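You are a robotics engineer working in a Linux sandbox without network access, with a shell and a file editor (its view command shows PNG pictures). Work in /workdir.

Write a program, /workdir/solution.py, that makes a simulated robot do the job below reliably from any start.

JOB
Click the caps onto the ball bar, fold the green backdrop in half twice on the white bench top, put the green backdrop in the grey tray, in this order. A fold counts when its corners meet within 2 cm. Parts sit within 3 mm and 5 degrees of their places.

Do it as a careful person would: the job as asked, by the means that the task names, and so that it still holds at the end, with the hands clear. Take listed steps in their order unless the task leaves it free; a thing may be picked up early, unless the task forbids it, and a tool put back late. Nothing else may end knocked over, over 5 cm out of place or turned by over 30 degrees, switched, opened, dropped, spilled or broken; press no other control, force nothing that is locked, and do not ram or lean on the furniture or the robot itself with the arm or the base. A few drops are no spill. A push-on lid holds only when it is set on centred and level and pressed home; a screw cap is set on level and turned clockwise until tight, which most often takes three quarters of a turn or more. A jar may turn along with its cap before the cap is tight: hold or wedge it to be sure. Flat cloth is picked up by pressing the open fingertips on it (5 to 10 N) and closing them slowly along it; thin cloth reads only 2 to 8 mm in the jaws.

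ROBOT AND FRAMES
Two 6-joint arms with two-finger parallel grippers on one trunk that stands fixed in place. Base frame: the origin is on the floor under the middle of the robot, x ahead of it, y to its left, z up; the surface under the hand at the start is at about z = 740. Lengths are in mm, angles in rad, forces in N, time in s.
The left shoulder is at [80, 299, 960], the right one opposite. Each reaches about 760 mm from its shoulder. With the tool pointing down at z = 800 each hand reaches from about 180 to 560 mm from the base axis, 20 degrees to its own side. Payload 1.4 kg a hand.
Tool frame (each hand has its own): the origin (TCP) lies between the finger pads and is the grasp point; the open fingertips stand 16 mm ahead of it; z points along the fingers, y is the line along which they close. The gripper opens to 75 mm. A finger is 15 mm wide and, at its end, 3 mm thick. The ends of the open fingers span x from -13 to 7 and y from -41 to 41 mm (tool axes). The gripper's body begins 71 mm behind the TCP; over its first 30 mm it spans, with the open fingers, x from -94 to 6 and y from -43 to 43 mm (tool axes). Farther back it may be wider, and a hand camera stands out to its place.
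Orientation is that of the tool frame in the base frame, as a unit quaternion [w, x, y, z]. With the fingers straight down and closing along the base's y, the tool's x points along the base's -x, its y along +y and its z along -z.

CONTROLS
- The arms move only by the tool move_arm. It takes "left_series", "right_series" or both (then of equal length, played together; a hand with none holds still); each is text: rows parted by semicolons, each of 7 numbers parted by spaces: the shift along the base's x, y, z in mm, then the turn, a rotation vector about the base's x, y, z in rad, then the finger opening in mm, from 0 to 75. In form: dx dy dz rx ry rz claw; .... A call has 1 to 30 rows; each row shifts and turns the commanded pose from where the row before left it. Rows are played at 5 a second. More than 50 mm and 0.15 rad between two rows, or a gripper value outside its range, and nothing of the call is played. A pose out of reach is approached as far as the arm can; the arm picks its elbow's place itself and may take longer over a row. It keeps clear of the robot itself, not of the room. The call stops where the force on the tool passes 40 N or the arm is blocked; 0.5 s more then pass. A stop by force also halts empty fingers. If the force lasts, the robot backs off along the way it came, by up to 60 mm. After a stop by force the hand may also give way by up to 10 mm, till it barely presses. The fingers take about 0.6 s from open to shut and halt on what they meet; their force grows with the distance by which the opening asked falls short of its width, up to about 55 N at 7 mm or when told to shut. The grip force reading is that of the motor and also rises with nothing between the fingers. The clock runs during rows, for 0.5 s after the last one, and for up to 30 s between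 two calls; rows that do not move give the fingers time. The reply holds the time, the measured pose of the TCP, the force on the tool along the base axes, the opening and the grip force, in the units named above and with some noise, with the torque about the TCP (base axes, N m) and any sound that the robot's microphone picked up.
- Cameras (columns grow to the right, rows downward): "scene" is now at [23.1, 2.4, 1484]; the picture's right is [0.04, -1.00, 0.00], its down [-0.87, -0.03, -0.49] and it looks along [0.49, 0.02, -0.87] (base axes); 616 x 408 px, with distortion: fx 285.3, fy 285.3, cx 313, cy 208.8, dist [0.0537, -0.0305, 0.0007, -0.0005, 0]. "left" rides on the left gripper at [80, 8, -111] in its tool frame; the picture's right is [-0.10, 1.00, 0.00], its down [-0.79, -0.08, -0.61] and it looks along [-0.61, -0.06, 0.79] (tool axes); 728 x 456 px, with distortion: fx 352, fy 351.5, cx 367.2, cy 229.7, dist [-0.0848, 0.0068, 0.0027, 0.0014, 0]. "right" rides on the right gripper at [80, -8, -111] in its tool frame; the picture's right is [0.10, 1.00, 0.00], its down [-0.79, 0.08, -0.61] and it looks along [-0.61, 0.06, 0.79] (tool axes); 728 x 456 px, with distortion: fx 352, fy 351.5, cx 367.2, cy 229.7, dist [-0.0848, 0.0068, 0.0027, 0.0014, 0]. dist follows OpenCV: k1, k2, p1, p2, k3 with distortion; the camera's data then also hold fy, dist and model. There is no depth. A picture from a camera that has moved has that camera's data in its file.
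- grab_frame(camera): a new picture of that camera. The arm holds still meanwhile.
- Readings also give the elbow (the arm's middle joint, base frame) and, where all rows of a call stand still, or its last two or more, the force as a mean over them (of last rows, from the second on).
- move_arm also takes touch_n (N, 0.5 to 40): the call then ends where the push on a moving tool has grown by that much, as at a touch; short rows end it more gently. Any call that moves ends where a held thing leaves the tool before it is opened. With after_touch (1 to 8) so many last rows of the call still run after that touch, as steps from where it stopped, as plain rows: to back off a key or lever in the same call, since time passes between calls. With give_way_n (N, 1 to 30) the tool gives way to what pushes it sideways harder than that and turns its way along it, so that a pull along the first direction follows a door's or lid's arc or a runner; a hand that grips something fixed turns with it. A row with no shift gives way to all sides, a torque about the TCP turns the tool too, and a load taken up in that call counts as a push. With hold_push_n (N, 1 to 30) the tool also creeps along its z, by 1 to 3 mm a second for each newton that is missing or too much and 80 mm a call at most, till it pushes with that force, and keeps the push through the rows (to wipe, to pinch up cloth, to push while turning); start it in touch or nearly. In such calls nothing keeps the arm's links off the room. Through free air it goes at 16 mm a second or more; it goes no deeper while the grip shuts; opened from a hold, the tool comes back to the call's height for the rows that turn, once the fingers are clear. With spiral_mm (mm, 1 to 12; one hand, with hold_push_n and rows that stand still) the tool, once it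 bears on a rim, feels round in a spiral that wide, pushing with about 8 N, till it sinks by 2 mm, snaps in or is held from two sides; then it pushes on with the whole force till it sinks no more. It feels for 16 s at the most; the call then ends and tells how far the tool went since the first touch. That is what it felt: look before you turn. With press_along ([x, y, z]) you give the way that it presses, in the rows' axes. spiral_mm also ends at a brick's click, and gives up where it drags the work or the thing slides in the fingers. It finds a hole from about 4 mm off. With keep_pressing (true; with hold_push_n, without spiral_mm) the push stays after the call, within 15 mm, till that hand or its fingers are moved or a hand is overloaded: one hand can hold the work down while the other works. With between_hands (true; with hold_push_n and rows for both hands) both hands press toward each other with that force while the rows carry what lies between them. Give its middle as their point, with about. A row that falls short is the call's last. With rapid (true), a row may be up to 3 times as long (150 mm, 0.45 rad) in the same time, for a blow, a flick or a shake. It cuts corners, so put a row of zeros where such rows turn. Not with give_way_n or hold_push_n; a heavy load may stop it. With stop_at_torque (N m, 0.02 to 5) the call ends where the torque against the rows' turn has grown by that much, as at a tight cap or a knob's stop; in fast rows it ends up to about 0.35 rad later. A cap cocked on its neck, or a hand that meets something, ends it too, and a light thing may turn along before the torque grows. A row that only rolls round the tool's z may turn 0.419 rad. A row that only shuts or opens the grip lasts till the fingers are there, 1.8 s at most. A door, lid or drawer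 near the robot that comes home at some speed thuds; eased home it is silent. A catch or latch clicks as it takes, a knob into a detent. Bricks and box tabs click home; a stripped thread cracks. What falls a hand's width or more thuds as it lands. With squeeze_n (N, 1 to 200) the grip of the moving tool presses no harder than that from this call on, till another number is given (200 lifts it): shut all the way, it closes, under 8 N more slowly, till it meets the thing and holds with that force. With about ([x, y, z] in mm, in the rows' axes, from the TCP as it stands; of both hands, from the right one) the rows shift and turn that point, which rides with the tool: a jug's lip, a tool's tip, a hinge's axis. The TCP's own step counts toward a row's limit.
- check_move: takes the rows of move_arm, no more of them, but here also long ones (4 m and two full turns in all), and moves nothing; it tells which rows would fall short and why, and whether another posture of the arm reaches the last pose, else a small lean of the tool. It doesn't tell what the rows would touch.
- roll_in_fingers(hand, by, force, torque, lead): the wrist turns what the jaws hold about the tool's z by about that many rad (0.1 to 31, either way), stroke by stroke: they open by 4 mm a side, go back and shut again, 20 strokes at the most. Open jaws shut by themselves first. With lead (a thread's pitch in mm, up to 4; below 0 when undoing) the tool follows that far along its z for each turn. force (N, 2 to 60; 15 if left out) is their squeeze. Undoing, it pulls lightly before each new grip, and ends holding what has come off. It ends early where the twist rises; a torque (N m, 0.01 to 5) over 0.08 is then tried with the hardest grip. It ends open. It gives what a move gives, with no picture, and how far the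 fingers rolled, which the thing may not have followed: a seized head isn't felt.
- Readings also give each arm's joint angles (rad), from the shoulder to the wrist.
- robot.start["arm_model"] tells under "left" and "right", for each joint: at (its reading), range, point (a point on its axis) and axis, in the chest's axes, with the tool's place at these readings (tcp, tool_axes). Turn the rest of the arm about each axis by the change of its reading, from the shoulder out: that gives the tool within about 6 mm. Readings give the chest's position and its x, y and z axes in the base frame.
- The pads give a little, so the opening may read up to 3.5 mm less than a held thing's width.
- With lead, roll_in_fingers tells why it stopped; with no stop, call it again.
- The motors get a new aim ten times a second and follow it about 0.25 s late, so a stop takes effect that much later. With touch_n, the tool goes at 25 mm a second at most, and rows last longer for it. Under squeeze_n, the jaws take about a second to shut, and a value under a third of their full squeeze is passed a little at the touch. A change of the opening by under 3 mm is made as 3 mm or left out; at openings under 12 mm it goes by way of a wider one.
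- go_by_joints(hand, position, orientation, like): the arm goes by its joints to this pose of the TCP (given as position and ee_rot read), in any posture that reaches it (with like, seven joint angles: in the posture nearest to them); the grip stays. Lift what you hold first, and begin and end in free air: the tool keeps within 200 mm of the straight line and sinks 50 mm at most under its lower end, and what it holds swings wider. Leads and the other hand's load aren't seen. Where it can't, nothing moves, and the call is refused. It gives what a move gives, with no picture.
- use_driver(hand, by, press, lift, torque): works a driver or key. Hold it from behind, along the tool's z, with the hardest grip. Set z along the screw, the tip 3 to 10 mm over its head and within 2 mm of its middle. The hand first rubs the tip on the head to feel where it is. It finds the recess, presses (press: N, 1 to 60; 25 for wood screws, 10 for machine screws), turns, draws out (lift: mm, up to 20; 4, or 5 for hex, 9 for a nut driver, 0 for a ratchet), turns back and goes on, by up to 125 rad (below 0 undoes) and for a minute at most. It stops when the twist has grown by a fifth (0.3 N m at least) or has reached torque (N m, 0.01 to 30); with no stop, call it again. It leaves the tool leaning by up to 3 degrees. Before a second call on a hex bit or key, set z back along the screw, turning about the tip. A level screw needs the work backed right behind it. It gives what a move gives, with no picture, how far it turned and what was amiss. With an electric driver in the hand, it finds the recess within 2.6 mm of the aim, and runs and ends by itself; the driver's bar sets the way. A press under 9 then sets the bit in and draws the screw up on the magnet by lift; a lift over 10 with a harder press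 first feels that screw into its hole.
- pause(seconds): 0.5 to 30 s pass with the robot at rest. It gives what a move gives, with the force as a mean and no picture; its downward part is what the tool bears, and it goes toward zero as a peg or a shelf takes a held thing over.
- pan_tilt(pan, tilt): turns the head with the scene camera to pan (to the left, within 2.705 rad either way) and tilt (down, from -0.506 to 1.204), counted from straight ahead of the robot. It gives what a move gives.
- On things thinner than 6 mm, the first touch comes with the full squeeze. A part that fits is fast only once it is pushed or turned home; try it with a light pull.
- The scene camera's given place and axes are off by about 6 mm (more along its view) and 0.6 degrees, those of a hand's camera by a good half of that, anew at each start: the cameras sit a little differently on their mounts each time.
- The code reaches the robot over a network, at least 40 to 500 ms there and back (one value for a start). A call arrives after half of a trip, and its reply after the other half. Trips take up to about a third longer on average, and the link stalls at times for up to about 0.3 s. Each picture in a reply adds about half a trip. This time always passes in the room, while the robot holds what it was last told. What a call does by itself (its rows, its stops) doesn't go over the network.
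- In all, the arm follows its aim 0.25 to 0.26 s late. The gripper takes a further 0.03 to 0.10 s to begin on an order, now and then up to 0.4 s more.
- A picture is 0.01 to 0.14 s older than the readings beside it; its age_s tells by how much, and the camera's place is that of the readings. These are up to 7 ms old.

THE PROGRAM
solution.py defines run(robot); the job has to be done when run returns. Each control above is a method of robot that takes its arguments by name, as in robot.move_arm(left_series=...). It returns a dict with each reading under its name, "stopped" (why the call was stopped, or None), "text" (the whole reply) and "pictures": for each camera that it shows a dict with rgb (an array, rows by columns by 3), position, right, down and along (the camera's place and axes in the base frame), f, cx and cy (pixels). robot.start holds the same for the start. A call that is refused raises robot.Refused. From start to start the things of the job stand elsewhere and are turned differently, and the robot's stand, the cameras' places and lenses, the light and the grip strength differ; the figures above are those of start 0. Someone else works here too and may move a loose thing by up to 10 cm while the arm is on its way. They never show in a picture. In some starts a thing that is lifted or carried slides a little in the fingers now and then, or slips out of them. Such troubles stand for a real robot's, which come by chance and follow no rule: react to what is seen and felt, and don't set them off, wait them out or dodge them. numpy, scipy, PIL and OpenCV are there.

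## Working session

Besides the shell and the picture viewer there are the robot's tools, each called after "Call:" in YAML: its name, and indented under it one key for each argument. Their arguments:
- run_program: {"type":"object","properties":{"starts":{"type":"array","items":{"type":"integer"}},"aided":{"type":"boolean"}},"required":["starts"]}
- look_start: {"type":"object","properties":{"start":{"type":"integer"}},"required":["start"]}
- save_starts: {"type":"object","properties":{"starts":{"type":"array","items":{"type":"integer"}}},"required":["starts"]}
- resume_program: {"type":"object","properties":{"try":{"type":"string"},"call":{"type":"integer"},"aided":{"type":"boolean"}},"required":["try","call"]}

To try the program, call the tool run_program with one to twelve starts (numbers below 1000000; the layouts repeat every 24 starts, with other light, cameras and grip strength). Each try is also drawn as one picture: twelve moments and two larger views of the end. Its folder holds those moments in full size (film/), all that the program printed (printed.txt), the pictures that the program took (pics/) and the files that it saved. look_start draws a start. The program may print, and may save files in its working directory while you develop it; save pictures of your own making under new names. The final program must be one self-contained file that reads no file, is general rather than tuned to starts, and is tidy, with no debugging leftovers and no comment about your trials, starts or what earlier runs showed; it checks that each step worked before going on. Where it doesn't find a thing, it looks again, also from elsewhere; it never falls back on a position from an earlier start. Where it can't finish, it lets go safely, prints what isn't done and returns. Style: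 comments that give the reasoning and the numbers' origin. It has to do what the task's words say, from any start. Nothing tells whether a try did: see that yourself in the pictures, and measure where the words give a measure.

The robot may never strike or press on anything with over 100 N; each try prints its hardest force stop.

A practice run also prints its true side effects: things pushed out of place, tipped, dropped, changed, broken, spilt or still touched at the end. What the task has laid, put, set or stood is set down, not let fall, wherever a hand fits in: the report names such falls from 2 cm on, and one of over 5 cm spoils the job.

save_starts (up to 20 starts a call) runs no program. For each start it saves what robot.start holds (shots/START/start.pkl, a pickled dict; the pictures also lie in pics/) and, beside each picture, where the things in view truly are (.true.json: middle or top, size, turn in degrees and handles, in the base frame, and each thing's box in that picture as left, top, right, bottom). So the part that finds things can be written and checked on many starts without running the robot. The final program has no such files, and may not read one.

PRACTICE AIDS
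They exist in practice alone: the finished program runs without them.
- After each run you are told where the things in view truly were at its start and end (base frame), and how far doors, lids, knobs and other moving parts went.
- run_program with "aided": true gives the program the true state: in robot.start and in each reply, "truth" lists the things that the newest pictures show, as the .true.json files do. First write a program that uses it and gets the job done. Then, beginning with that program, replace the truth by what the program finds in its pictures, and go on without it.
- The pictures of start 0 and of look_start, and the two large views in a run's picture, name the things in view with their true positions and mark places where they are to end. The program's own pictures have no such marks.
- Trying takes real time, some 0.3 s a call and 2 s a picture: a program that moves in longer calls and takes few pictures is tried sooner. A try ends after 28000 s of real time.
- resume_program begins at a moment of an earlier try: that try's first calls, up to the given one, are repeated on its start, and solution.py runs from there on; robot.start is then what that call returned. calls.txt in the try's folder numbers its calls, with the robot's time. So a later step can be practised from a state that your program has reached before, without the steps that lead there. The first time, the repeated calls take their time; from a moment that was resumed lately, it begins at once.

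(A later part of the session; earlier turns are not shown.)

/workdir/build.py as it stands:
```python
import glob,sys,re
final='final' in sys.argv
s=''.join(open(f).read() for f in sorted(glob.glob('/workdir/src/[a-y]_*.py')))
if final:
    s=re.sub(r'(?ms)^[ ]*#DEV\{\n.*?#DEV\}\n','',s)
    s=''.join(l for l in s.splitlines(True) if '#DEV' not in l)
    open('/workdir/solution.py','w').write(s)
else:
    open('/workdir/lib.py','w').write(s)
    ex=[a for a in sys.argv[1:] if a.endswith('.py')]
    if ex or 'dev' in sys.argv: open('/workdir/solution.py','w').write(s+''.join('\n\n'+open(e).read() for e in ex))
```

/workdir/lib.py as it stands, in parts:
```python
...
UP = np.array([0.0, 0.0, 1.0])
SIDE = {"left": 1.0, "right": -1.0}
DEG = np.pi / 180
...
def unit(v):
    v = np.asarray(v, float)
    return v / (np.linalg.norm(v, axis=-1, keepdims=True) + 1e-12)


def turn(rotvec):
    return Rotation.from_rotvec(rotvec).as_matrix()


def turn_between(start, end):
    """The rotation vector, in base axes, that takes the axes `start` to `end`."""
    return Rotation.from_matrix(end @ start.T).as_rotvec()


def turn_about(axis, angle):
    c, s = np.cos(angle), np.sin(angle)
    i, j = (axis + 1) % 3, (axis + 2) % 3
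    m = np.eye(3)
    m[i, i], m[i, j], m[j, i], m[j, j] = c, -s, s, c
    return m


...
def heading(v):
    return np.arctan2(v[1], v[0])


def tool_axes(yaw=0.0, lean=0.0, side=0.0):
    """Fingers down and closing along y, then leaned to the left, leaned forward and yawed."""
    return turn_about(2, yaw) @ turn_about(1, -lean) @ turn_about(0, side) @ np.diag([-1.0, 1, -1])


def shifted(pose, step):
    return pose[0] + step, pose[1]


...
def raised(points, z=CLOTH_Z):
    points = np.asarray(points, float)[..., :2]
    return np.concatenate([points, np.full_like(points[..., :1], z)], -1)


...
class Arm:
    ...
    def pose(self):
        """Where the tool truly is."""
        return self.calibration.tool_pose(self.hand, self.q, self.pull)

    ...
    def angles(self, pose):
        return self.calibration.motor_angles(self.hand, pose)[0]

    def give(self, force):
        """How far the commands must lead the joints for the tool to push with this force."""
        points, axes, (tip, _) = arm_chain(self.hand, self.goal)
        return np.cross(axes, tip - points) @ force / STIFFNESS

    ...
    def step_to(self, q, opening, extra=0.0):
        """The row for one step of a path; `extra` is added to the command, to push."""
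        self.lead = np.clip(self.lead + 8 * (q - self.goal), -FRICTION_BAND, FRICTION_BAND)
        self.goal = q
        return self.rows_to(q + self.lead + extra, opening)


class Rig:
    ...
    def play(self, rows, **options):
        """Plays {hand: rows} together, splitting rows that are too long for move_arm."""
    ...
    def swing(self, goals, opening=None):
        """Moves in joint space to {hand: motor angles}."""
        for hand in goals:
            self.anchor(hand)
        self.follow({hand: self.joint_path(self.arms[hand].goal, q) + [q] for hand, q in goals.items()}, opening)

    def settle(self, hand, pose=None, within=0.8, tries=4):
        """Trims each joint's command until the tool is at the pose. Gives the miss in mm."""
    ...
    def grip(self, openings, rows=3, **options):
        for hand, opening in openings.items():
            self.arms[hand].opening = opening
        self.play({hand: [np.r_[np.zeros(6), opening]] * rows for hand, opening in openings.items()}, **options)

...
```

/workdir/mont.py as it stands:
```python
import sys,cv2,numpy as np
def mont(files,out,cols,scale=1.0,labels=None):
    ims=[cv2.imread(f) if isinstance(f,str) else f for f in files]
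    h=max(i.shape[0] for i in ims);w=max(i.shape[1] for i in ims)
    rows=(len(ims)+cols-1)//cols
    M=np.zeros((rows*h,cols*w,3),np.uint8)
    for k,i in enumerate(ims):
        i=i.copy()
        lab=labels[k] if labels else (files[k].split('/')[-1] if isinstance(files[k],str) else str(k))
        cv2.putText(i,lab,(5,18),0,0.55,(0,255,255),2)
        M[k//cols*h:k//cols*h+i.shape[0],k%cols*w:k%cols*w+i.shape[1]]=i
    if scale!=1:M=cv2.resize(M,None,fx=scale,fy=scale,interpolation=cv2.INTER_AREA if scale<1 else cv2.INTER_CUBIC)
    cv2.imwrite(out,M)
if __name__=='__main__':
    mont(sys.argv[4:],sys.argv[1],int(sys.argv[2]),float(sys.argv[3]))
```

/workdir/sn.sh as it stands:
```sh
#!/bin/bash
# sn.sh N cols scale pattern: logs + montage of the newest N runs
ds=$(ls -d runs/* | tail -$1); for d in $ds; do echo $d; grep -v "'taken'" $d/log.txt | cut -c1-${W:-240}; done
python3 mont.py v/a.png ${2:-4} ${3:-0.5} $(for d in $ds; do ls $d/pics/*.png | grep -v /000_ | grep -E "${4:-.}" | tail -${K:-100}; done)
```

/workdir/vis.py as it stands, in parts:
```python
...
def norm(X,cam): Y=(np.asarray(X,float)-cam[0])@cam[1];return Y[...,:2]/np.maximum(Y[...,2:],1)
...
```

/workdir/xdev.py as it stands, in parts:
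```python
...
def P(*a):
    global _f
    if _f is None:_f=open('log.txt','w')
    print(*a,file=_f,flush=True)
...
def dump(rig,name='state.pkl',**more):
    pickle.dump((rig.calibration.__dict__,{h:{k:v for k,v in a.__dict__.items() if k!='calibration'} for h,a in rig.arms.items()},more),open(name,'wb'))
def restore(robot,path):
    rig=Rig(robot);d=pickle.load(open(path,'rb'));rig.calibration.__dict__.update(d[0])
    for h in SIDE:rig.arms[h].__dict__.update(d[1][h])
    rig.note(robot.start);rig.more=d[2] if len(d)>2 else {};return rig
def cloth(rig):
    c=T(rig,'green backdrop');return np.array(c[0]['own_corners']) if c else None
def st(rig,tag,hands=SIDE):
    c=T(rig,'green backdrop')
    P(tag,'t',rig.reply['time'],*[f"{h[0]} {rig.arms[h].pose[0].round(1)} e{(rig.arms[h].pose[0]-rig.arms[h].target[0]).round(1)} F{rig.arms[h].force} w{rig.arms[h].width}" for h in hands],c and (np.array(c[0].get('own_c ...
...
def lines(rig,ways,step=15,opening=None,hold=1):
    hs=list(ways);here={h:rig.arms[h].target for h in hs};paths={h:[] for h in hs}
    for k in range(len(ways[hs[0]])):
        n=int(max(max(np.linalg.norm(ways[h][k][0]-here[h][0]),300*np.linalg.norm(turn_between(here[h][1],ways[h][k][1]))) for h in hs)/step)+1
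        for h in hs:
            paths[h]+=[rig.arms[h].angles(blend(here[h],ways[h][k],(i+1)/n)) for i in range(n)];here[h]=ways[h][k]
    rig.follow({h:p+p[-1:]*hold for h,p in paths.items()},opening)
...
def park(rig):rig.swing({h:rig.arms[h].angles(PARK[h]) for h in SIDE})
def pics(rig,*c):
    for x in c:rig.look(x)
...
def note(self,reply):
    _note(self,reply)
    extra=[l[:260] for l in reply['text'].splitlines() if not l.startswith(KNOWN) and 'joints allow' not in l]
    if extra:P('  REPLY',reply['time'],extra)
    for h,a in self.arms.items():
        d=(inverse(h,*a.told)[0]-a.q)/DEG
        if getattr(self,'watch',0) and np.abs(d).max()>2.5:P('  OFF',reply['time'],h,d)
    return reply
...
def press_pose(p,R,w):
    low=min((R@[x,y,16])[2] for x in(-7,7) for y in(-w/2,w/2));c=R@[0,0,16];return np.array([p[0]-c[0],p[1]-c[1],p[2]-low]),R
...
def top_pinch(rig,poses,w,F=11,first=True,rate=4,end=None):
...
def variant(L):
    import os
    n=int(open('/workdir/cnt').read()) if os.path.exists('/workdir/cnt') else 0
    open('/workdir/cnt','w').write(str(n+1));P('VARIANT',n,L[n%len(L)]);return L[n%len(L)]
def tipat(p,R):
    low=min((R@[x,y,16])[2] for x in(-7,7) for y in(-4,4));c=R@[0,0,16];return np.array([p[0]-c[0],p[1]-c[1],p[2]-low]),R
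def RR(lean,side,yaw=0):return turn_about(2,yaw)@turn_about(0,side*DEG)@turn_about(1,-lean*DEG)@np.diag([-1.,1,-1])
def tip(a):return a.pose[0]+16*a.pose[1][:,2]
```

Call:
resume_program:
  try: "017_start0"
  call: 55
  aided: true

```text
start 0: the program crashed; ended at 116 s after 16 calls; force stops 0; side effects: bd cloth is still touched; picture: runs/053_start0/film.png
truly, at the start (base frame, mm): sphere cap middle [653.0, 451.0, 759.0], turned -31.0 degrees; sphere cap middle [361.0, 394.0, 759.0], turned 169.0 degrees; sphere cap middle [281.0, 362.0, 759.0], turned -144.0 degrees; sphere cap middle [476.0, 379.0, 759.0], turned 149.0 degrees; green backdrop middle [440.0, 44.0, 741.0], its own corners [[278.0, 225.0, 741.0], [296.0, -154.0, 741.0], [604.0, -137.0, 741.0], [582.0, 241.0, 742.0]], 98% lying open; white bench top top [498.0, -295.0, 740.0], turned -90.0 degrees; tray top [412.0, -342.0, 744.0], turned -90.0 degrees; ball bar middle [383.0, 290.0, 771.0], turned -90.0 degrees; grey tray middle [412.0, -342.0, 752.0], turned -90.0 degrees
truly, at the end (base frame, mm): sphere cap middle [653.0, 451.0, 759.0], turned -31.0 degrees; sphere cap middle [361.0, 394.0, 759.0], turned 169.0 degrees; sphere cap middle [476.0, 379.0, 759.0], turned 149.0 degrees; green backdrop middle [466.0, 41.0, 744.0], its own corners [[316.0, 218.0, 741.0], [310.0, -134.0, 741.0], [618.0, -135.0, 741.0], [621.0, 208.0, 742.0]], 91% lying open; ball bar middle [383.0, 290.0, 771.0], turned -90.0 degrees; grey tray middle [412.0, -342.0, 752.0], turned -90.0 degrees
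Traceback (most recent call last):
  File "solution.py", line 1034, in run
    go(at(y,30,0,0,32,15))
    ~~^^^^^^^^^^^^^^^^^^^^
  File "solution.py", line 1032, in go
    def go(*W,step=18):lines(rig,{h:[w[h] for w in W] for h in SIDE},step=step)
                       ~~~~~^^^^^^^^^^^^^^^^^^^^^^^^^^^^^^^^^^^^^^^^^^^^^^^^^^^
  File "solution.py", line 884, in lines
    rig.follow({h:p+p[-1:]*hold for h,p in paths.items()},opening)
    ~~~~~~~~~~^^^^^^^^^^^^^^^^^^^^^^^^^^^^^^^^^^^^^^^^^^^^^^^^^^^^
  File "solution.py", line 765, in follow
    self.play({hand: [self.arms[hand].step_to(q, self.arms[hand].opening if opening is None else opening)
    ~~~~~~~~~^^^^^^^^^^^^^^^^^^^^^^^^^^^^^^^^^^^^^^^^^^^^^^^^^^^^^^^^^^^^^^^^^^^^^^^^^^^^^^^^^^^^^^^^^^^^
  File "solution.py", line 747, in play
    raise Stopped(self.reply["stopped"] or "a pose was out of reach")
<run_path>.Stopped: a pose was out of reach
```

```bash
cd /workdir; W=330 ./sn.sh 1 3 0.8 | sed -E 's/ F\[[^]]*\]//g'; tail -1 $(ls -d runs/* | tail -1)/calls.txt
```

```text
runs/053_start0
VARIANT 0 0
press t 105.8 l [576.   49.4 759.1] e[-0.3 -3.1 -0.8] w39.8 r [298.2  37.7 762.6] e[-2.5  2.3  3.8] w40.1 ([[278, 225, 741], [297, -155, 741], [604, -137, 741], [582, 241, 742]], 748.0, 0.99)
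shut t 114.8 l [576.3  49.9 758.7] e[ 0.  -2.7 -1.1] w4.1 r [298.8  38.4 763. ] e[-2.   3.   4.2] w5.1 ([[280, 214, 741], [296, -141, 741], [604, -126, 741], [587, 223, 742]], 754.0, 0.93)
[6.7, 8.8]
  REPLY 116.5 ['left hand out of reach, approached as far as the arm can: row 5 (row 5: the arm would meet the other arm; short by 8.0 mm and 0.017 rad)', 'right hand out of reach, approached as far as the arm can: row 5 (row 5: the arm would meet the other arm; short by 13.0 mm and 0.052 rad)']
71 116.5 s move_arm
```

```bash
cd /workdir; tail -1 runs/048_start0/calls.txt; cat > x25.py <<'E'
def run(robot):
    w,F,m=variant([(60,17,14)]);nl=45
    rig=restore(robot,'/workdir/runs/048_start0/state.pkl');cal=rig.calibration
    C=cloth(rig);r=rig.arms['right'];l=rig.arms['left'];v=unit(C[0]+C[3]-C[1]-C[2]);v[2]=0;u=np.cross(v,UP);yaw=heading(u)
    gf=raised(C.mean(0)-(m-3)*u,742);gn=raised(C.mean(0)-134*u,742)
    poses={'left':press_pose(gf,RR(5,0,yaw),w),'right':press_pose(gn,RR(nl,0,yaw),w)}
    rig.swing({h:rig.arms[h].angles(shifted(p,np.array([0,100*SIDE[h],50]))) for h,p in poses.items()},opening=w)
    lines(rig,{h:[shifted(p,np.array([0,0,40]))] for h,p in poses.items()},step=25)
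    top_pinch(rig,poses,w,F,first=False);dump(rig,'held.pkl')
    gf=tip(l);gn=tip(r);L=193-w/2+4
    def at(y,z,ls,rs,ll=5,rl=nl):return {'left':tipat(np.array([gf[0],y,741+z]),RR(ll,ls)),'right':tipat(np.array([gn[0]+1,y,741+z]),RR(rl,rs))}
    def go(*W,step=15):lines(rig,{h:[w[h] for w in W] for h in SIDE},step=step)
    def ln(t):C=cloth(rig);P(t,rig.reply['time'],'L',C[0]-C[3],'R',C[1]-C[2],np.linalg.norm(C-tip(l),axis=1).round(),np.linalg.norm(C-tip(r),axis=1).round(),(C[2:]-tip(l)).round().tolist(),l.width)
    y=gf[1];ln('shut')
    for z in(10,30,50,70,90,110,130,150,170,190):
        go(at(y,z,-30*z/190,15*z/190),step=12);pics(rig,'left') if z in(50,110,190) else rig.note(robot.pause(seconds=.5));ln(z)
    for k in range(3):rig.note(robot.pause(seconds=4));ln('wait')
    pics(rig,'right','scene')
E
rm -f cnt; python3 build.py xdev.py x25.py
```

```text
79 138.0 s grab_frame
```

Call:
resume_program:
  try: "048_start0"
  call: 79
  aided: true

```text
start 0: the program ran to its end; ended at 202 s after 42 calls; force stops 0; side effects: bd cloth is still touched; picture: runs/054_start0/film.png
truly, at the start (base frame, mm): sphere cap middle [653.0, 451.0, 759.0], turned -31.0 degrees; sphere cap middle [361.0, 394.0, 759.0], turned 169.0 degrees; sphere cap middle [281.0, 362.0, 759.0], turned -144.0 degrees; sphere cap middle [476.0, 379.0, 759.0], turned 149.0 degrees; green backdrop middle [440.0, 44.0, 741.0], its own corners [[278.0, 225.0, 741.0], [296.0, -154.0, 741.0], [604.0, -137.0, 741.0], [582.0, 241.0, 742.0]], 98% lying open; white bench top top [498.0, -295.0, 740.0], turned -90.0 degrees; tray top [412.0, -342.0, 744.0], turned -90.0 degrees; ball bar middle [383.0, 290.0, 771.0], turned -90.0 degrees; grey tray middle [412.0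, -342.0, 752.0], turned -90.0 degrees
truly, at the end (base frame, mm): sphere cap middle [653.0, 451.0, 759.0], turned -31.0 degrees; sphere cap middle [361.0, 394.0, 759.0], turned 169.0 degrees; sphere cap middle [281.0, 362.0, 759.0], turned -144.0 degrees; sphere cap middle [476.0, 379.0, 759.0], turned 149.0 degrees; green backdrop middle [412.0, 66.0, 854.0], its own corners [[473.0, 54.0, 759.0], [482.0, 53.0, 755.0], [495.0, 49.0, 768.0], [474.0, 67.0, 762.0]], 5% lying open; white bench top top [498.0, -295.0, 740.0], turned -90.0 degrees; tray top [412.0, -342.0, 744.0], turned -90.0 degrees; ball bar middle [383.0, 290.0, 771.0], turned -90.0 degrees
```

```bash
cd /workdir; W=330 ./sn.sh 1 3 0.7 | sed -E 's/ F\[[^]]*\]//g'; tail -1 $(ls -d runs/* | tail -1)/calls.txt
```

```text
runs/054_start0
VARIANT 0 (60, 17, 14)
press t 154.4 l [473.1  66.6 757.4] e[-4.2  1.8 -2.5] w59.8 r [340.6  63.4 759.1] e[-4.6  3.8  0.1] w59.8 ([[485, 259, 741], [494, -129, 741], [494, -127, 743], [485, 255, 743]], 747.0, 0.51)
shut t 168.1 l [469.9  62.5 756.7] e[-7.5 -2.2 -3.2] w3.7 r [343.7  61.8 759.3] e[-1.5  2.2  0.3] w4.8 ([[491, 228, 741], [492, -100, 741], [492, -99, 743], [490, 225, 743]], 768.0, 0.43)
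[55.8, 16.2]
shut 168.1 L [ 1.  3. -2.] R [ 0. -1. -2.] [167. 164. 163. 164.] [215. 212. 211. 212.] [[21.0, -161.0, 2.0], [19.0, 163.0, 2.0]] 3.7
10 170.6 L [ 0.  3. -2.] R [ 0. -1. -2.] [167. 157. 156. 164.] [212. 208. 207. 210.] [[27.0, -153.0, -3.0], [24.0, 163.0, -3.0]] 3.7
30 172.8 L [ 1.  3. -2.] R [ 0. -1. -2.] [163. 160. 159. 159.] [212. 210. 209. 209.] [[25.0, -155.0, -20.0], [27.0, 156.0, -20.0]] 3.7
50 173.9 L [ 0.  3. -2.] R [ 0. -1. -2.] [159. 161. 159. 156.] [208. 208. 207. 205.] [[21.0, -153.0, -41.0], [25.0, 148.0, -41.0]] 3.7
70 176.3 L [ 0.  3. -2.] R [ 0. -1. -2.] [153. 155. 153. 149.] [204. 203. 202. 201.] [[22.0, -140.0, -58.0], [19.0, 136.0, -58.0]] 3.7
90 178.7 L [ 0.  3. -2.] R [ 0. -1. -2.] [150. 152. 150. 147.] [201. 200. 199. 198.] [[23.0, -125.0, -80.0], [16.0, 122.0, -80.0]] 3.7
110 180.0 L [ 0.  3. -2.] R [-1. -2. -2.] [146. 147. 144. 142.] [197. 199. 198. 194.] [[25.0, -101.0, -100.0], [15.0, 100.0, -100.0]] 3.7
130 182.3 L [ 0.  3. -2.] R [-1. -1. -1.] [150. 149. 147. 147.] [197. 202. 201. 194.] [[20.0, -79.0, -123.0], [8.0, 82.0, -122.0]] 3.7
150 184.6 L [ 0.  2. -2.] R [-2.  1. -1.] [158. 156. 155. 155.] [202. 208. 209. 200.] [[26.0, -50.0, -145.0], [10.0, 58.0, -144.0]] 3.7
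170 186.8 L [-1.  0. -2.] R [-7. -1. -3.] [165. 166. 164. 163.] [208. 216. 217. 207.] [[25.0, -22.0, -161.0], [7.0, 19.0, -162.0]] 3.7
190 188.0 L [  0. -12.  -4.] R [-13.   8. -12.] [168. 172. 162. 164.] [212. 219. 218. 209.] [[28.0, -14.0, -159.0], [7.0, 6.0, -164.0]] 3.7
wait 192.7 L [  0. -14.  -4.] R [-13.   5. -13.] [169. 173. 162. 165.] [212. 219. 216. 208.] [[27.0, -15.0, -159.0], [6.0, 4.0, -165.0]] 3.7
wait 197.2 L [ -1. -14.  -3.] R [-14.   5. -13.] [169. 173. 162. 166.] [211. 219. 217. 209.] [[27.0, -15.0, -159.0], [6.0, 4.0, -165.0]] 3.7
wait 201.8 L [ -1. -13.  -3.] R [-13.   4. -13.] [168. 173. 162. 165.] [211. 219. 217. 209.] [[27.0, -14.0, -159.0], [6.0, 4.0, -165.0]] 3.7
121 202.0 s grab_frame
```

View /workdir/v/a.png

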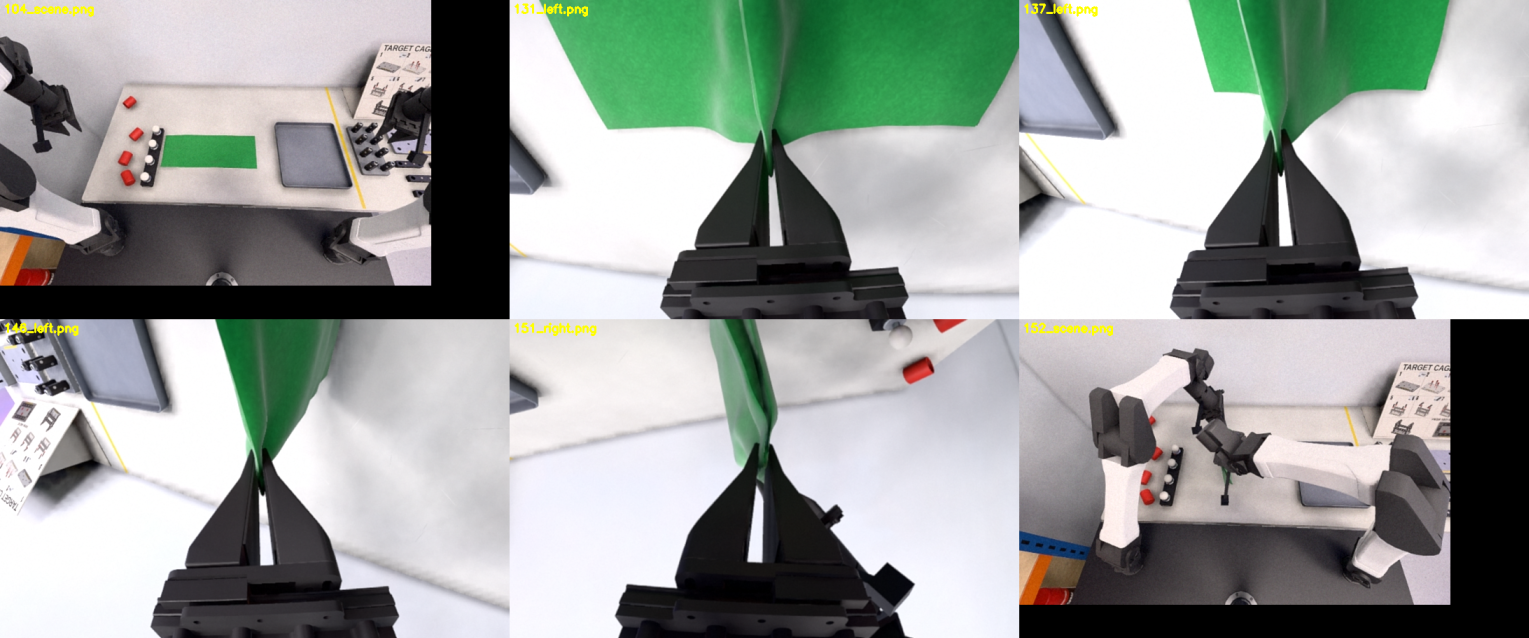

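```bash
cd /workdir; grep -n . runs/054_start0/calls.txt | sed -n '95,99p'; cat > x26.py <<'E'
V=[(150,0),(162,0),(140,0)]
def run(robot):
    h0,off=variant(V);w,F,m=60,17,14;nl=45
    rig=restore(robot,'/workdir/runs/048_start0/state.pkl');cal=rig.calibration
    C=cloth(rig);r=rig.arms['right'];l=rig.arms['left'];v=unit(C[0]+C[3]-C[1]-C[2]);v[2]=0;u=np.cross(v,UP);yaw=heading(u)
    gf=raised(C.mean(0)-(m-3)*u+off*v,742);gn=raised(C.mean(0)-134*u+off*v,742)
    poses={'left':press_pose(gf,RR(5,0,yaw),w),'right':press_pose(gn,RR(nl,0,yaw),w)}
    rig.swing({h:rig.arms[h].angles(shifted(p,np.array([0,100*SIDE[h],50]))) for h,p in poses.items()},opening=w)
    lines(rig,{h:[shifted(p,np.array([0,0,40]))] for h,p in poses.items()},step=25)
    top_pinch(rig,poses,w,F,first=False);dump(rig,'held.pkl')
    gf=tip(l);gn=tip(r);L=193-w/2+4
    def at(y,z,ls,rs,ll=5,rl=nl):return {'left':tipat(np.array([gf[0],y,741+z]),RR(ll,ls)),'right':tipat(np.array([gn[0]+1,y,741+z]),RR(rl,rs))}
    def go(*W,step=15):lines(rig,{h:[w[h] for w in W] for h in SIDE},step=step)
    def ln(t):rig.note(robot.pause(seconds=.5));C=cloth(rig);P(t,'L',C[0]-C[3],'R',C[1]-C[2],'RL',C[2]-C[3],np.linalg.norm(C-tip(l),axis=1).round(),np.linalg.norm(C-tip(r),axis=1).round(),(C[2:]-tip(l)).round().tolist(),(tip(l)-tip(r)).round())
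    y=gf[1];yh=180;ln('shut')
    go(at(y,30,0,0),at(yh,h0,-10,15),step=12);ln('top')
    go(at(yh-50,h0,-14,15),step=10);ln('peel')
    go(at(yh-90,h0-10,-18,15),step=10);ln('peel')
    go(at(yh-90-h0+50,28,-22,20),at(yh-90-h0+28,8,-22,20));ln('down')
    rig.grip({h:25 for h in SIDE},rows=1)
    lines(rig,{h:[shifted(rig.arms[h].target,np.array([0,-25,10.])),shifted(rig.arms[h].target,np.array([0,-25,60.]))] for h in SIDE});ln('up');pics(rig,'left')
    C=cloth(rig)[:,:2];P('WORST',np.linalg.norm(C-C[:,None],axis=2).max().round())
E
rm -f cnt; python3 build.py xdev.py x26.py
```

```text
95:95 162.6 s move_arm
96:96 168.1 s move_arm
97:97 169.5 s move_arm
98:98 170.6 s pause
99:99 171.7 s move_arm
```

Call:
resume_program:
  try: "048_start0"
  call: 79
  aided: true

```text
start 0: the program ran to its end; ended at 184 s after 28 calls; force stops 0; side effects: none; picture: runs/055_start0/film.png
truly, at the start (base frame, mm): sphere cap middle [653.0, 451.0, 759.0], turned -31.0 degrees; sphere cap middle [361.0, 394.0, 759.0], turned 169.0 degrees; sphere cap middle [281.0, 362.0, 759.0], turned -144.0 degrees; sphere cap middle [476.0, 379.0, 759.0], turned 149.0 degrees; green backdrop middle [440.0, 44.0, 741.0], its own corners [[278.0, 225.0, 741.0], [296.0, -154.0, 741.0], [604.0, -137.0, 741.0], [582.0, 241.0, 742.0]], 98% lying open; white bench top top [498.0, -295.0, 740.0], turned -90.0 degrees; tray top [412.0, -342.0, 744.0], turned -90.0 degrees; ball bar middle [383.0, 290.0, 771.0], turned -90.0 degrees; grey tray middle [412.0, -342.0, 752.0], turned -90.0 degrees
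truly, at the end (base frame, mm): sphere cap middle [653.0, 451.0, 759.0], turned -31.0 degrees; sphere cap middle [361.0, 394.0, 759.0], turned 169.0 degrees; sphere cap middle [476.0, 379.0, 759.0], turned 149.0 degrees; green backdrop middle [417.0, 32.0, 744.0], its own corners [[494.0, 125.0, 741.0], [488.0, 79.0, 741.0], [494.0, 61.0, 741.0], [493.0, 122.0, 744.0]], 26% lying open; white bench top top [498.0, -295.0, 740.0], turned -90.0 degrees; tray top [412.0, -342.0, 744.0], turned -90.0 degrees; grey tray middle [412.0, -342.0, 752.0], turned -90.0 degrees; ball bar middle [383.0, 290.0, 771.0], turned -90.0 degrees
```

Call:
resume_program:
  try: "048_start0"
  call: 79
  aided: true

```text
start 0: the program ran to its end; ended at 185 s after 29 calls; force stops 0; side effects: none; picture: runs/056_start0/film.png
truly, at the start (base frame, mm): sphere cap middle [653.0, 451.0, 759.0], turned -31.0 degrees; sphere cap middle [361.0, 394.0, 759.0], turned 169.0 degrees; sphere cap middle [281.0, 362.0, 759.0], turned -144.0 degrees; sphere cap middle [476.0, 379.0, 759.0], turned 149.0 degrees; green backdrop middle [440.0, 44.0, 741.0], its own corners [[278.0, 225.0, 741.0], [296.0, -154.0, 741.0], [604.0, -137.0, 741.0], [582.0, 241.0, 742.0]], 98% lying open; white bench top top [498.0, -295.0, 740.0], turned -90.0 degrees; tray top [412.0, -342.0, 744.0], turned -90.0 degrees; ball bar middle [383.0, 290.0, 771.0], turned -90.0 degrees; grey tray middle [412.0, -342.0, 752.0], turned -90.0 degrees
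truly, at the end (base frame, mm): sphere cap middle [653.0, 451.0, 759.0], turned -31.0 degrees; sphere cap middle [361.0, 394.0, 759.0], turned 169.0 degrees; sphere cap middle [281.0, 362.0, 759.0], turned -144.0 degrees; sphere cap middle [476.0, 379.0, 759.0], turned 149.0 degrees; green backdrop middle [422.0, 22.0, 743.0], its own corners [[498.0, 114.0, 743.0], [501.0, 108.0, 743.0], [505.0, 101.0, 741.0], [496.0, 111.0, 747.0]], 26% lying open; white bench top top [498.0, -295.0, 740.0], turned -90.0 degrees; tray top [412.0, -342.0, 744.0], turned -90.0 degrees; grey tray middle [412.0, -342.0, 752.0], turned -90.0 degrees; ball bar middle [383.0, 290.0, 771.0], turned -90.0 degrees
```

```bash
cd /workdir; K=1 W=330 ./sn.sh 2 2 0.7 | sed -E 's/ F\[[^]]*\]//g; s/\. / /g; s/\.0//g'
```

```text
runs/055_start0
VARIANT 0 (150, 0)
press t 152.3 l [474.4  64.8 755.5] e[-3.4 -0.7 -4.3] w59.8 r [339.8  57.7 757.4] e[-3  -4.5 -2 ] w59.8 ([[485, 259, 741], [494, -129, 741], [495, -127, 743], [485, 255, 743]], 747, 0.51)
shut t 162.5 l [473.3  65.4 756.8] e[-4.4 -0.1 -3.1] w3.7 r [344.2  57.5 758.4] e[ 1.4 -4.6 -1 ] w3.4 ([[480, 232, 741], [492, -104, 741], [494, -100, 742], [480, 230, 743]], 770, 0.43)
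[54.8, 54.5]
shut L [ 0  2 -2.] R [-2 -4 -1.] RL [  14 -330   -1.] [167 170 167 165.] [214 212 210 213.] [[19, -165, 1], [5, 165, 2]] [119   8  -6.]
top L [ 0  3 -2.] R [-3 -2 -1.] RL [ -1 -94  -1.] [153 153 152 150.] [206 202 203 204.] [[9, -49, -144], [10, 45, -143]] [112   4 -13.]
peel L [ 1  0 -3.] R [-8  2  0.] RL [  2 -48  -3.] [163 156 158 160.] [212 202 207 210.] [[34, -4, -154], [32, 44, -151]] [115   6   9.]
peel L [ 1 -1 -5.] R [-8  4  0.] RL [  4 -40  -6.] [162 150 151 158.] [213 200 205 209.] [[34, 32, -143], [30, 72, -137]] [114   5   7.]
down L [ 2  2 -3.] R [-5 19  0.] RL [  0 -62  -3.] [160 115  97 157.] [211 175 167 208.] [[21, 93, -19], [21, 155, -16]] [117   1   6.]
up L [ 1  3 -3.] R [-6 18  0.] RL [  1 -61  -3.] [194 151 136 190.] [237 201 193 233.] [[21, 118, -63], [20, 179, -60]] [115  -3 -11.]
WORST 64
runs/056_start0
VARIANT 1 (162, 0)
press t 153.2 l [472.3  66.7 756.5] e[-5.3  1.5 -3.4] w59.8 r [339.7  61.5 758.8] e[-5.7  1.6 -0.5] w59.8 ([[485, 259, 741], [494, -129, 741], [494, -127, 743], [485, 255, 743]], 747, 0.51)
shut t 162.9 l [470.3  61  756.3] e[-7.2 -4.2 -3.6] w8.5 r [343.6  58.3 758.2] e[-1.8 -1.6 -1 ] w3.4 ([[487, 229, 741], [489, -108, 741], [489, -106, 743], [487, 225, 743]], 766, 0.44)
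[33.7, 55]
shut L [ 0  4 -2.] R [ 0 -2 -2.] RL [   2 -331    0.] [169 170 168 165.] [216 214 212 213.] [[18, -167, 3], [16, 164, 3]] [116   3  -7.]
top L [ 0  1 -3.] R [-1 14  0.] RL [  2 -84  -3.] [163 159 162 160.] [216 213 215 213.] [[18, -42, -156], [16, 42, -153]] [109   3 -14.]
peel L [ 2 -2 -5.] R [-1  9 -2.] RL [  4 -24  -3.] [171 169 167 166.] [217 216 215 212.] [[38, 4, -163], [34, 28, -160]] [109   6   7.]
peel L [ 2  1 -2.] R [-3  7  0.] RL [  8 -13  -2.] [159 158 158 156.] [209 210 211 206.] [[38, 23, -151], [30, 36, -149]] [110   6   4.]
down L [ 2  3 -4.] R [-3  7  2.] RL [  9 -10  -6.] [164 159 153 160.] [213 212 209 209.] [[35, 148, -17], [26, 158, -11]] [113  -2   3.]
up L [ 2  3 -4.] R [-4  7  2.] RL [  9 -10  -6.] [195 190 185 191.] [240 237 235 235.] [[34, 169, -66], [25, 179, -60]] [114  -3 -10.]
WORST 15
```

```bash
cd /workdir; cat > x27.py <<'E'
V=[dict(of=-6,on=-6),dict(of=6,on=6),dict(of=0,on=0,m=30),dict(of=0,on=0,yw=15)]
def run(robot):
    o=dict(w=60,F=17,m=10,nl=45,of=0,on=0,yw=0,h=185);o.update(variant(V));globals().update(o)
    rig=restore(robot,'/workdir/runs/048_start0/state.pkl');cal=rig.calibration
    C=cloth(rig);r=rig.arms['right'];l=rig.arms['left'];v=unit(C[0]+C[3]-C[1]-C[2]);v[2]=0;u=np.cross(v,UP);yaw=heading(u)
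    gf=raised(C.mean(0)-(m-3)*u+of*v,742);gn=raised(C.mean(0)-134*u+on*v,742);c0=C.mean(0)
    poses={'left':press_pose(gf,RR(5,0,yaw+yw*DEG),w),'right':press_pose(gn,RR(nl,0,yaw),w)}
    rig.swing({h:rig.arms[h].angles(shifted(p,np.array([0,100*SIDE[h],50]))) for h,p in poses.items()},opening=w)
    lines(rig,{h:[shifted(p,np.array([0,0,40]))] for h,p in poses.items()},step=25)
    top_pinch(rig,poses,w,F,first=False);dump(rig,'held.pkl')
    gf=tip(l);gn=tip(r);P('at',(gf-c0)@u,(gf-c0)@v,(gn-c0)@u,(gn-c0)@v,'moved',(cloth(rig)-C)@v)
    def at(y,z,ls,rs,ll=5,rl=nl):return {'left':tipat(np.array([gf[0]+2,y,741+z]),turn_about(0,ls*DEG)@RR(ll,0,yw*DEG)),'right':tipat(np.array([gn[0]-1,y,741+z]),RR(rl,rs))}
    def go(*W,step=15):lines(rig,{h:[w[h] for w in W] for h in SIDE},step=step)
    def ln(t):rig.note(robot.pause(seconds=.5));C=cloth(rig);P(t,'L',C[0]-C[3],'R',C[1]-C[2],'RL',C[2]-C[3],np.linalg.norm(C-tip(l),axis=1).round(),np.linalg.norm(C-tip(r),axis=1).round(),(tip(l)-tip(r)).round())
    y=gf[1];yh=190
    go(at(y,30,0,0),at(yh,h,-15,15),step=14);ln('top')
    go(at(yh-10,h-15,-15,15),at(yh-100,h-45,-18,15),step=10)
    go(at(yh-100-h+75,28,-22,20),at(yh-100-h+53,8,-22,20))
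    rig.grip({h:25 for h in SIDE},rows=1)
    lines(rig,{h:[shifted(rig.arms[h].target,np.array([0,-25,10.])),shifted(rig.arms[h].target,np.array([0,-25,60.]))] for h in SIDE});ln('up');pics(rig,'left')
    C=cloth(rig)[:,:2];P('WORST',np.linalg.norm(C-C[:,None],axis=2).max().round())
E
rm -f cnt; python3 build.py xdev.py x27.py; cat > lg.sh <<'E'
#!/bin/bash
# lg.sh N [pattern]: compact logs of the newest N runs
for d in $(ls -d runs/* | tail -$1); do echo $d; grep -E "${2:-.}" $d/log.txt | grep -v "'taken'" | sed -E 's/ F\[[^]]*\]//g; s/([0-9])\.([] ])/\1\2/g; s/([0-9])\.0([], ])/\1\2/g; s/([0-9]\.[0-9])[0-9]{3,}/\1/g; s/np.float64//g; s/ +/ /g' | cut -c1-${W:-260}; done
E
chmod +x lg.sh
```

```text
(no output)
```

Call:
resume_program:
  try: "048_start0"
  call: 79
  aided: true

```text
start 0: the program ran to its end; ended at 183 s after 24 calls; force stops 0; side effects: none; picture: runs/057_start0/film.png
truly, at the start (base frame, mm): sphere cap middle [653.0, 451.0, 759.0], turned -31.0 degrees; sphere cap middle [361.0, 394.0, 759.0], turned 169.0 degrees; sphere cap middle [281.0, 362.0, 759.0], turned -144.0 degrees; sphere cap middle [476.0, 379.0, 759.0], turned 149.0 degrees; green backdrop middle [440.0, 44.0, 741.0], its own corners [[278.0, 225.0, 741.0], [296.0, -154.0, 741.0], [604.0, -137.0, 741.0], [582.0, 241.0, 742.0]], 98% lying open; white bench top top [498.0, -295.0, 740.0], turned -90.0 degrees; tray top [412.0, -342.0, 744.0], turned -90.0 degrees; ball bar middle [383.0, 290.0, 771.0], turned -90.0 degrees; grey tray middle [412.0, -342.0, 752.0], turned -90.0 degrees
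truly, at the end (base frame, mm): sphere cap middle [653.0, 451.0, 759.0], turned -31.0 degrees; sphere cap middle [361.0, 394.0, 759.0], turned 169.0 degrees; sphere cap middle [281.0, 362.0, 759.0], turned -144.0 degrees; sphere cap middle [476.0, 379.0, 759.0], turned 149.0 degrees; green backdrop middle [398.0, 41.0, 746.0], its own corners [[425.0, 165.0, 741.0], [421.0, 82.0, 741.0], [501.0, 103.0, 742.0], [472.0, 136.0, 741.0]], 30% lying open; white bench top top [498.0, -295.0, 740.0], turned -90.0 degrees; tray top [412.0, -342.0, 744.0], turned -90.0 degrees; grey tray middle [412.0, -342.0, 752.0], turned -90.0 degrees; ball bar middle [383.0, 290.0, 771.0], turned -90.0 degrees
```

Call:
resume_program:
  try: "048_start0"
  call: 79
  aided: true

```text
start 0: the program ran to its end; ended at 182 s after 26 calls; force stops 0; side effects: none; picture: runs/058_start0/film.png
truly, at the start (base frame, mm): sphere cap middle [653.0, 451.0, 759.0], turned -31.0 degrees; sphere cap middle [361.0, 394.0, 759.0], turned 169.0 degrees; sphere cap middle [281.0, 362.0, 759.0], turned -144.0 degrees; sphere cap middle [476.0, 379.0, 759.0], turned 149.0 degrees; green backdrop middle [440.0, 44.0, 741.0], its own corners [[278.0, 225.0, 741.0], [296.0, -154.0, 741.0], [604.0, -137.0, 741.0], [582.0, 241.0, 742.0]], 98% lying open; white bench top top [498.0, -295.0, 740.0], turned -90.0 degrees; tray top [412.0, -342.0, 744.0], turned -90.0 degrees; ball bar middle [383.0, 290.0, 771.0], turned -90.0 degrees; grey tray middle [412.0, -342.0, 752.0], turned -90.0 degrees
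truly, at the end (base frame, mm): sphere cap middle [653.0, 451.0, 759.0], turned -31.0 degrees; sphere cap middle [361.0, 394.0, 759.0], turned 169.0 degrees; sphere cap middle [281.0, 362.0, 759.0], turned -144.0 degrees; sphere cap middle [476.0, 379.0, 759.0], turned 149.0 degrees; green backdrop middle [422.0, 30.0, 745.0], its own corners [[499.0, 115.0, 743.0], [485.0, 137.0, 741.0], [502.0, 119.0, 741.0], [497.0, 111.0, 747.0]], 25% lying open; white bench top top [498.0, -295.0, 740.0], turned -90.0 degrees; tray top [412.0, -342.0, 744.0], turned -90.0 degrees; grey tray middle [412.0, -342.0, 752.0], turned -90.0 degrees; ball bar middle [383.0, 290.0, 771.0], turned -90.0 degrees
```

Call:
resume_program:
  try: "048_start0"
  call: 79
  aided: true

```text
start 0: the program ran to its end; ended at 185 s after 25 calls; force stops 0; side effects: none; picture: runs/059_start0/film.png
truly, at the start (base frame, mm): sphere cap middle [653.0, 451.0, 759.0], turned -31.0 degrees; sphere cap middle [361.0, 394.0, 759.0], turned 169.0 degrees; sphere cap middle [281.0, 362.0, 759.0], turned -144.0 degrees; sphere cap middle [476.0, 379.0, 759.0], turned 149.0 degrees; green backdrop middle [440.0, 44.0, 741.0], its own corners [[278.0, 225.0, 741.0], [296.0, -154.0, 741.0], [604.0, -137.0, 741.0], [582.0, 241.0, 742.0]], 98% lying open; white bench top top [498.0, -295.0, 740.0], turned -90.0 degrees; tray top [412.0, -342.0, 744.0], turned -90.0 degrees; ball bar middle [383.0, 290.0, 771.0], turned -90.0 degrees; grey tray middle [412.0, -342.0, 752.0], turned -90.0 degrees
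truly, at the end (base frame, mm): sphere cap middle [653.0, 451.0, 759.0], turned -31.0 degrees; sphere cap middle [361.0, 394.0, 759.0], turned 169.0 degrees; sphere cap middle [281.0, 362.0, 759.0], turned -144.0 degrees; sphere cap middle [476.0, 379.0, 759.0], turned 149.0 degrees; green backdrop middle [404.0, 34.0, 747.0], its own corners [[439.0, 175.0, 741.0], [402.0, 95.0, 741.0], [430.0, 111.0, 741.0], [528.0, 78.0, 741.0]], 31% lying open; white bench top top [498.0, -295.0, 740.0], turned -90.0 degrees; tray top [412.0, -342.0, 744.0], turned -90.0 degrees; grey tray middle [412.0, -342.0, 752.0], turned -90.0 degrees; ball bar middle [383.0, 290.0, 771.0], turned -90.0 degrees
```

Call:
resume_program:
  try: "048_start0"
  call: 79
  aided: true

```text
start 0: the program ran to its end; ended at 185 s after 24 calls; force stops 0; side effects: none; picture: runs/060_start0/film.png
truly, at the start (base frame, mm): sphere cap middle [653.0, 451.0, 759.0], turned -31.0 degrees; sphere cap middle [361.0, 394.0, 759.0], turned 169.0 degrees; sphere cap middle [281.0, 362.0, 759.0], turned -144.0 degrees; sphere cap middle [476.0, 379.0, 759.0], turned 149.0 degrees; green backdrop middle [440.0, 44.0, 741.0], its own corners [[278.0, 225.0, 741.0], [296.0, -154.0, 741.0], [604.0, -137.0, 741.0], [582.0, 241.0, 742.0]], 98% lying open; white bench top top [498.0, -295.0, 740.0], turned -90.0 degrees; tray top [412.0, -342.0, 744.0], turned -90.0 degrees; ball bar middle [383.0, 290.0, 771.0], turned -90.0 degrees; grey tray middle [412.0, -342.0, 752.0], turned -90.0 degrees
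truly, at the end (base frame, mm): sphere cap middle [653.0, 451.0, 759.0], turned -31.0 degrees; sphere cap middle [361.0, 394.0, 759.0], turned 169.0 degrees; sphere cap middle [281.0, 362.0, 759.0], turned -144.0 degrees; sphere cap middle [476.0, 379.0, 759.0], turned 149.0 degrees; green backdrop middle [415.0, 27.0, 744.0], its own corners [[466.0, 136.0, 741.0], [499.0, 110.0, 745.0], [503.0, 104.0, 742.0], [466.0, 130.0, 745.0]], 28% lying open; white bench top top [498.0, -295.0, 740.0], turned -90.0 degrees; grey tray middle [412.0, -342.0, 752.0], turned -90.0 degrees; ball bar middle [383.0, 290.0, 771.0], turned -90.0 degrees
```

```bash
cd /workdir; ./lg.sh 4 "^(VAR|at|top|up|WORST|  REP)"
```

```text
runs/057_start0
VARIANT 0 {'of': -6, 'on': -6}
 REPLY 159.8 ['stopped in row 1 (left hand): the held thing left the tool; the commanded pose is now the measured one']
at -12.4 -4.9 -131.4 -5.1 moved [-21.91 19.13 25.08 -20.91]
top L [-38 4 -2] R [-60 -57 -12] RL [ 12 -27 10] [183 191 167 178] [203 199 215 219] [114 13 -1]
up L [-47 29 0] R [-80 -21 -1] RL [ 29 -33 1] [250 176 186 216] [251 176 234 244] [128 -4 -1]
WORST 98.0
runs/058_start0
VARIANT 1 {'of': 6, 'on': 6}
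 REPLY 162.6 ['stopped in row 1 (left hand): the held thing left the tool; the commanded pose is now the measured one']
at -12.8 7.8 -135.0 3.1 moved [-21.95 20.15 24.1 -20.95]
top L [ 1 -9 -7] R [-11 -5 -6] RL [ 11 -27 -14] [168 184 179 161] [221 231 233 215] [121 15 2]
up L [ 2 4 -4] R [-17 18 0] RL [ 5 8 -6] [195 215 199 189] [244 254 250 239] [128 -3 -7]
WORST 29.0
runs/059_start0
VARIANT 2 {'of': 0, 'on': 0, 'm': 30}
at -18.0 23.3 -125.9 -14.7 moved [ -5.82 14.22 16.24 -16 ]
top L [-47 46 -37] R [-20 -9 -10] RL [-85 -2 -27] [183 198 181 150] [215 198 192 210] [106 2 -11]
up L [-89 97 0] R [-28 -16 0] RL [-98 33 0] [254 189 195 170] [260 179 200 229] [110 -6 -8]
WORST 132.0
runs/060_start0
VARIANT 3 {'of': 0, 'on': 0, 'yw': 15}
 REPLY 161 ['stopped in row 1 (left hand): the held thing left the tool; the commanded pose is now the measured one']
at -13.7 -4.7 -132.3 -4.9 moved [-24.97 24.04 23.06 -28.02]
top L [-2 2 -4] R [-11 10 -9] RL [ 27 -47 12] [177 168 161 173] [219 219 219 216] [118 8 -11]
up L [ 0 6 -4] R [-4 6 3] RL [ 37 -26 -3] [213 188 184 206] [243 239 238 237] [125 -1 -8]
WORST 49.0
```

```bash
cd /workdir
cat >> xdev.py <<'E'
def edge_pinches(rig,spec,bite=20,gap=8,F=8,thick=1.7,first=True,pic=False,lead=0,rate=4):
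    "spec {hand:(edge point, inward dir, R)}; inner finger stays put"
    w=bite+gap;poses={}
    for h,(edge,d,R) in spec.items():
        poses[h]=press_pose(raised(edge+(bite-w/2)*d,740),turn((thick/w+1*DEG)*np.cross(d,UP))@R,w)
    if first:rig.swing({h:rig.arms[h].angles(shifted(p,50*UP)) for h,p in poses.items()},opening=w)
    lines(rig,{h:[shifted(p,18*UP),shifted(p,14*UP),shifted(p,11*UP)] for h,p in poses.items()},opening=w)
    for h in poses:rig.settle(h,shifted(poses[h],11*UP),within=1.2,tries=3)
    rows={}
    for h in poses:
        a=rig.arms[h];rows[h]=[a.step_to(a.angles(shifted(poses[h],z*UP)),w) for z in(7,3,0)];e=a.give(-F*UP)
        rows[h]+=[a.step_to(a.goal,w,e*t) for t in(.5,1,1)]
    rig.play(rows)
    if pic:pics(rig,*poses)
    for h in poses:
        a=rig.arms[h];d=spec[h][1];P('press',h,a.pose[0]-poses[h][0],'tilt',turn_between(poses[h][1],a.pose[1])@np.cross(d,UP)/DEG,a.force[2])
        poses[h]=shifted(poses[h],(a.pose[0][2]-poses[h][0][2])*UP)
    p0={h:rig.arms[h].pose[0] for h in poses}
    ws=list(np.arange(w-rate,11,-rate))+[0,0]
    for attempt in range(3):
        rows={}
        for h in poses:
            a=rig.arms[h];d=spec[h][1];e=a.give(-F*UP+lead*d)
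            rows[h]=[a.step_to(a.angles(shifted(poses[h],d*(w-max(x-rate,4))/2)),x,e) for x in ws]
        try:rig.play(rows);break
        except Stopped:ws=[0,0]
    for h in poses:a=rig.arms[h];P('shut',h,'inner moved',(a.pose[0]-p0[h])@spec[h][1]-(w-a.width)/2,'w',a.width,rig.reply[h+'_finger_force'])
    if pic:pics(rig,*poses)
    return {h:shifted(poses[h],spec[h][1]*(w-4)/2) for h in poses}
def RY(yaw,out=0,fwd=0):return turn_about(1,-fwd*DEG)@tool_axes(yaw*DEG,out*DEG)
E
cat > x28.py <<'E'
def run(robot):
    bite=20
    rig=restore(robot,'/workdir/runs/048_start0/state.pkl');cal=rig.calibration
    C=cloth(rig);r=rig.arms['right'];l=rig.arms['left'];v=unit(C[0]+C[3]-C[1]-C[2]);v[2]=0;u=np.cross(v,UP);yaw=heading(u)/DEG
    A=raised(C[0]-153*u);B=raised(C[1]-153*u);M=(A+B)/2
    edge_pinches(rig,{'left':(B+12*v,u,RY(yaw-90,10))},bite,pic=True)
    path=[tipat(B+12*v+bite*u+25*UP,RY(yaw-90,10))]
    for t in np.linspace(0,1,13)[1:-1]:
        a=np.pi*t;path.append(tipat(M+bite*u-175*np.cos(a)*v+np.sin(a)*(70*u+110*UP)+20*UP,RY(yaw-90+180*t,10)))
    path+=[tipat(A-12*v+bite*u+20*UP,RY(yaw+90,12)),tipat(A-12*v+bite*u+6*UP,RY(yaw+90,12,30))]
    lines(rig,{'left':path[:7]},step=25);pics(rig,'scene')
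    lines(rig,{'left':path[7:]},step=25);pics(rig,'left');st(rig,'down',['left'])
    rig.grip({'left':25},rows=1)
    lines(rig,{'left':[shifted(l.target,np.array([-20,0,20.])),shifted(l.target,np.array([-20,0,100.]))]});pics(rig,'left')
    park(rig);rig.note(robot.pause(seconds=.5));st(rig,'end',[]);dump(rig,A=A,M=M,u=u);pics(rig,'scene')
E
python3 build.py xdev.py x28.py
```

```text
(no output)
```

Call:
resume_program:
  try: "048_start0"
  call: 79
  aided: true

```text
start 0: the program ran to its end; ended at 175 s after 20 calls; force stops 0; side effects: none; picture: runs/061_start0/film.png
truly, at the start (base frame, mm): sphere cap middle [653.0, 451.0, 759.0], turned -31.0 degrees; sphere cap middle [361.0, 394.0, 759.0], turned 169.0 degrees; sphere cap middle [281.0, 362.0, 759.0], turned -144.0 degrees; sphere cap middle [476.0, 379.0, 759.0], turned 149.0 degrees; green backdrop middle [440.0, 44.0, 741.0], its own corners [[278.0, 225.0, 741.0], [296.0, -154.0, 741.0], [604.0, -137.0, 741.0], [582.0, 241.0, 742.0]], 98% lying open; white bench top top [498.0, -295.0, 740.0], turned -90.0 degrees; tray top [412.0, -342.0, 744.0], turned -90.0 degrees; ball bar middle [383.0, 290.0, 771.0], turned -90.0 degrees; grey tray middle [412.0, -342.0, 752.0], turned -90.0 degrees
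truly, at the end (base frame, mm): sphere cap middle [653.0, 451.0, 759.0], turned -31.0 degrees; sphere cap middle [361.0, 394.0, 759.0], turned 169.0 degrees; sphere cap middle [281.0, 362.0, 759.0], turned -144.0 degrees; sphere cap middle [476.0, 379.0, 759.0], turned 149.0 degrees; green backdrop middle [401.0, 165.0, 745.0], its own corners [[470.0, 254.0, 741.0], [403.0, 126.0, 745.0], [409.0, 174.0, 743.0], [471.0, 251.0, 743.0]], 24% lying open; white bench top top [498.0, -295.0, 740.0], turned -90.0 degrees; tray top [412.0, -342.0, 744.0], turned -90.0 degrees; hexagon post middle [351.0, -546.0, 776.0], turned -90.0 degrees; hexagon post middle [409.0, -546.0, 776.0], turned -90.0 degrees; hexagon post middle [351.0, -604.0, 776.0], turned -90.0 degrees; hexagon post middle [467.0, -546.0, 776.0], turned -90.0 degrees; ball bar middle [383.0, 290.0, 771.0], turned -90.0 degrees; grey tray middle [412.0, -342.0, 752.0], turned -90.0 degrees; hexagon post middle [409.0, -604.0, 776.0], turned -90.0 degrees; post holder middle [438.0, -575.0, 747.0], turned -90.0 degrees; hexagon post middle [467.0, -604.0, 776.0], turned -90.0 degrees
```

```bash
cd /workdir; ./lg.sh 1; K=6 ./sn.sh 1 3 0.75 >/dev/null;  tail -1 $(ls -d runs/* | tail -1)/calls.txt
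```

```text
runs/061_start0
press left [-3.47 2.3 1.01] tilt -0.5 12.0
shut left inner moved -4.8 w 6.1 26.5
down t 166 l [339.6 241.5 761.8] e[-4.7 0.4 -2.4] w1.4 ([[470, 254, 741], [402, 126, 745], [409, 174, 743], [470, 251, 743]], 768, 0.24)
end t 174.6 ([[470, 254, 741], [403, 126, 745], [409, 174, 743], [471, 251, 743]], 768, 0.24)
99 174.6 s grab_frame
```

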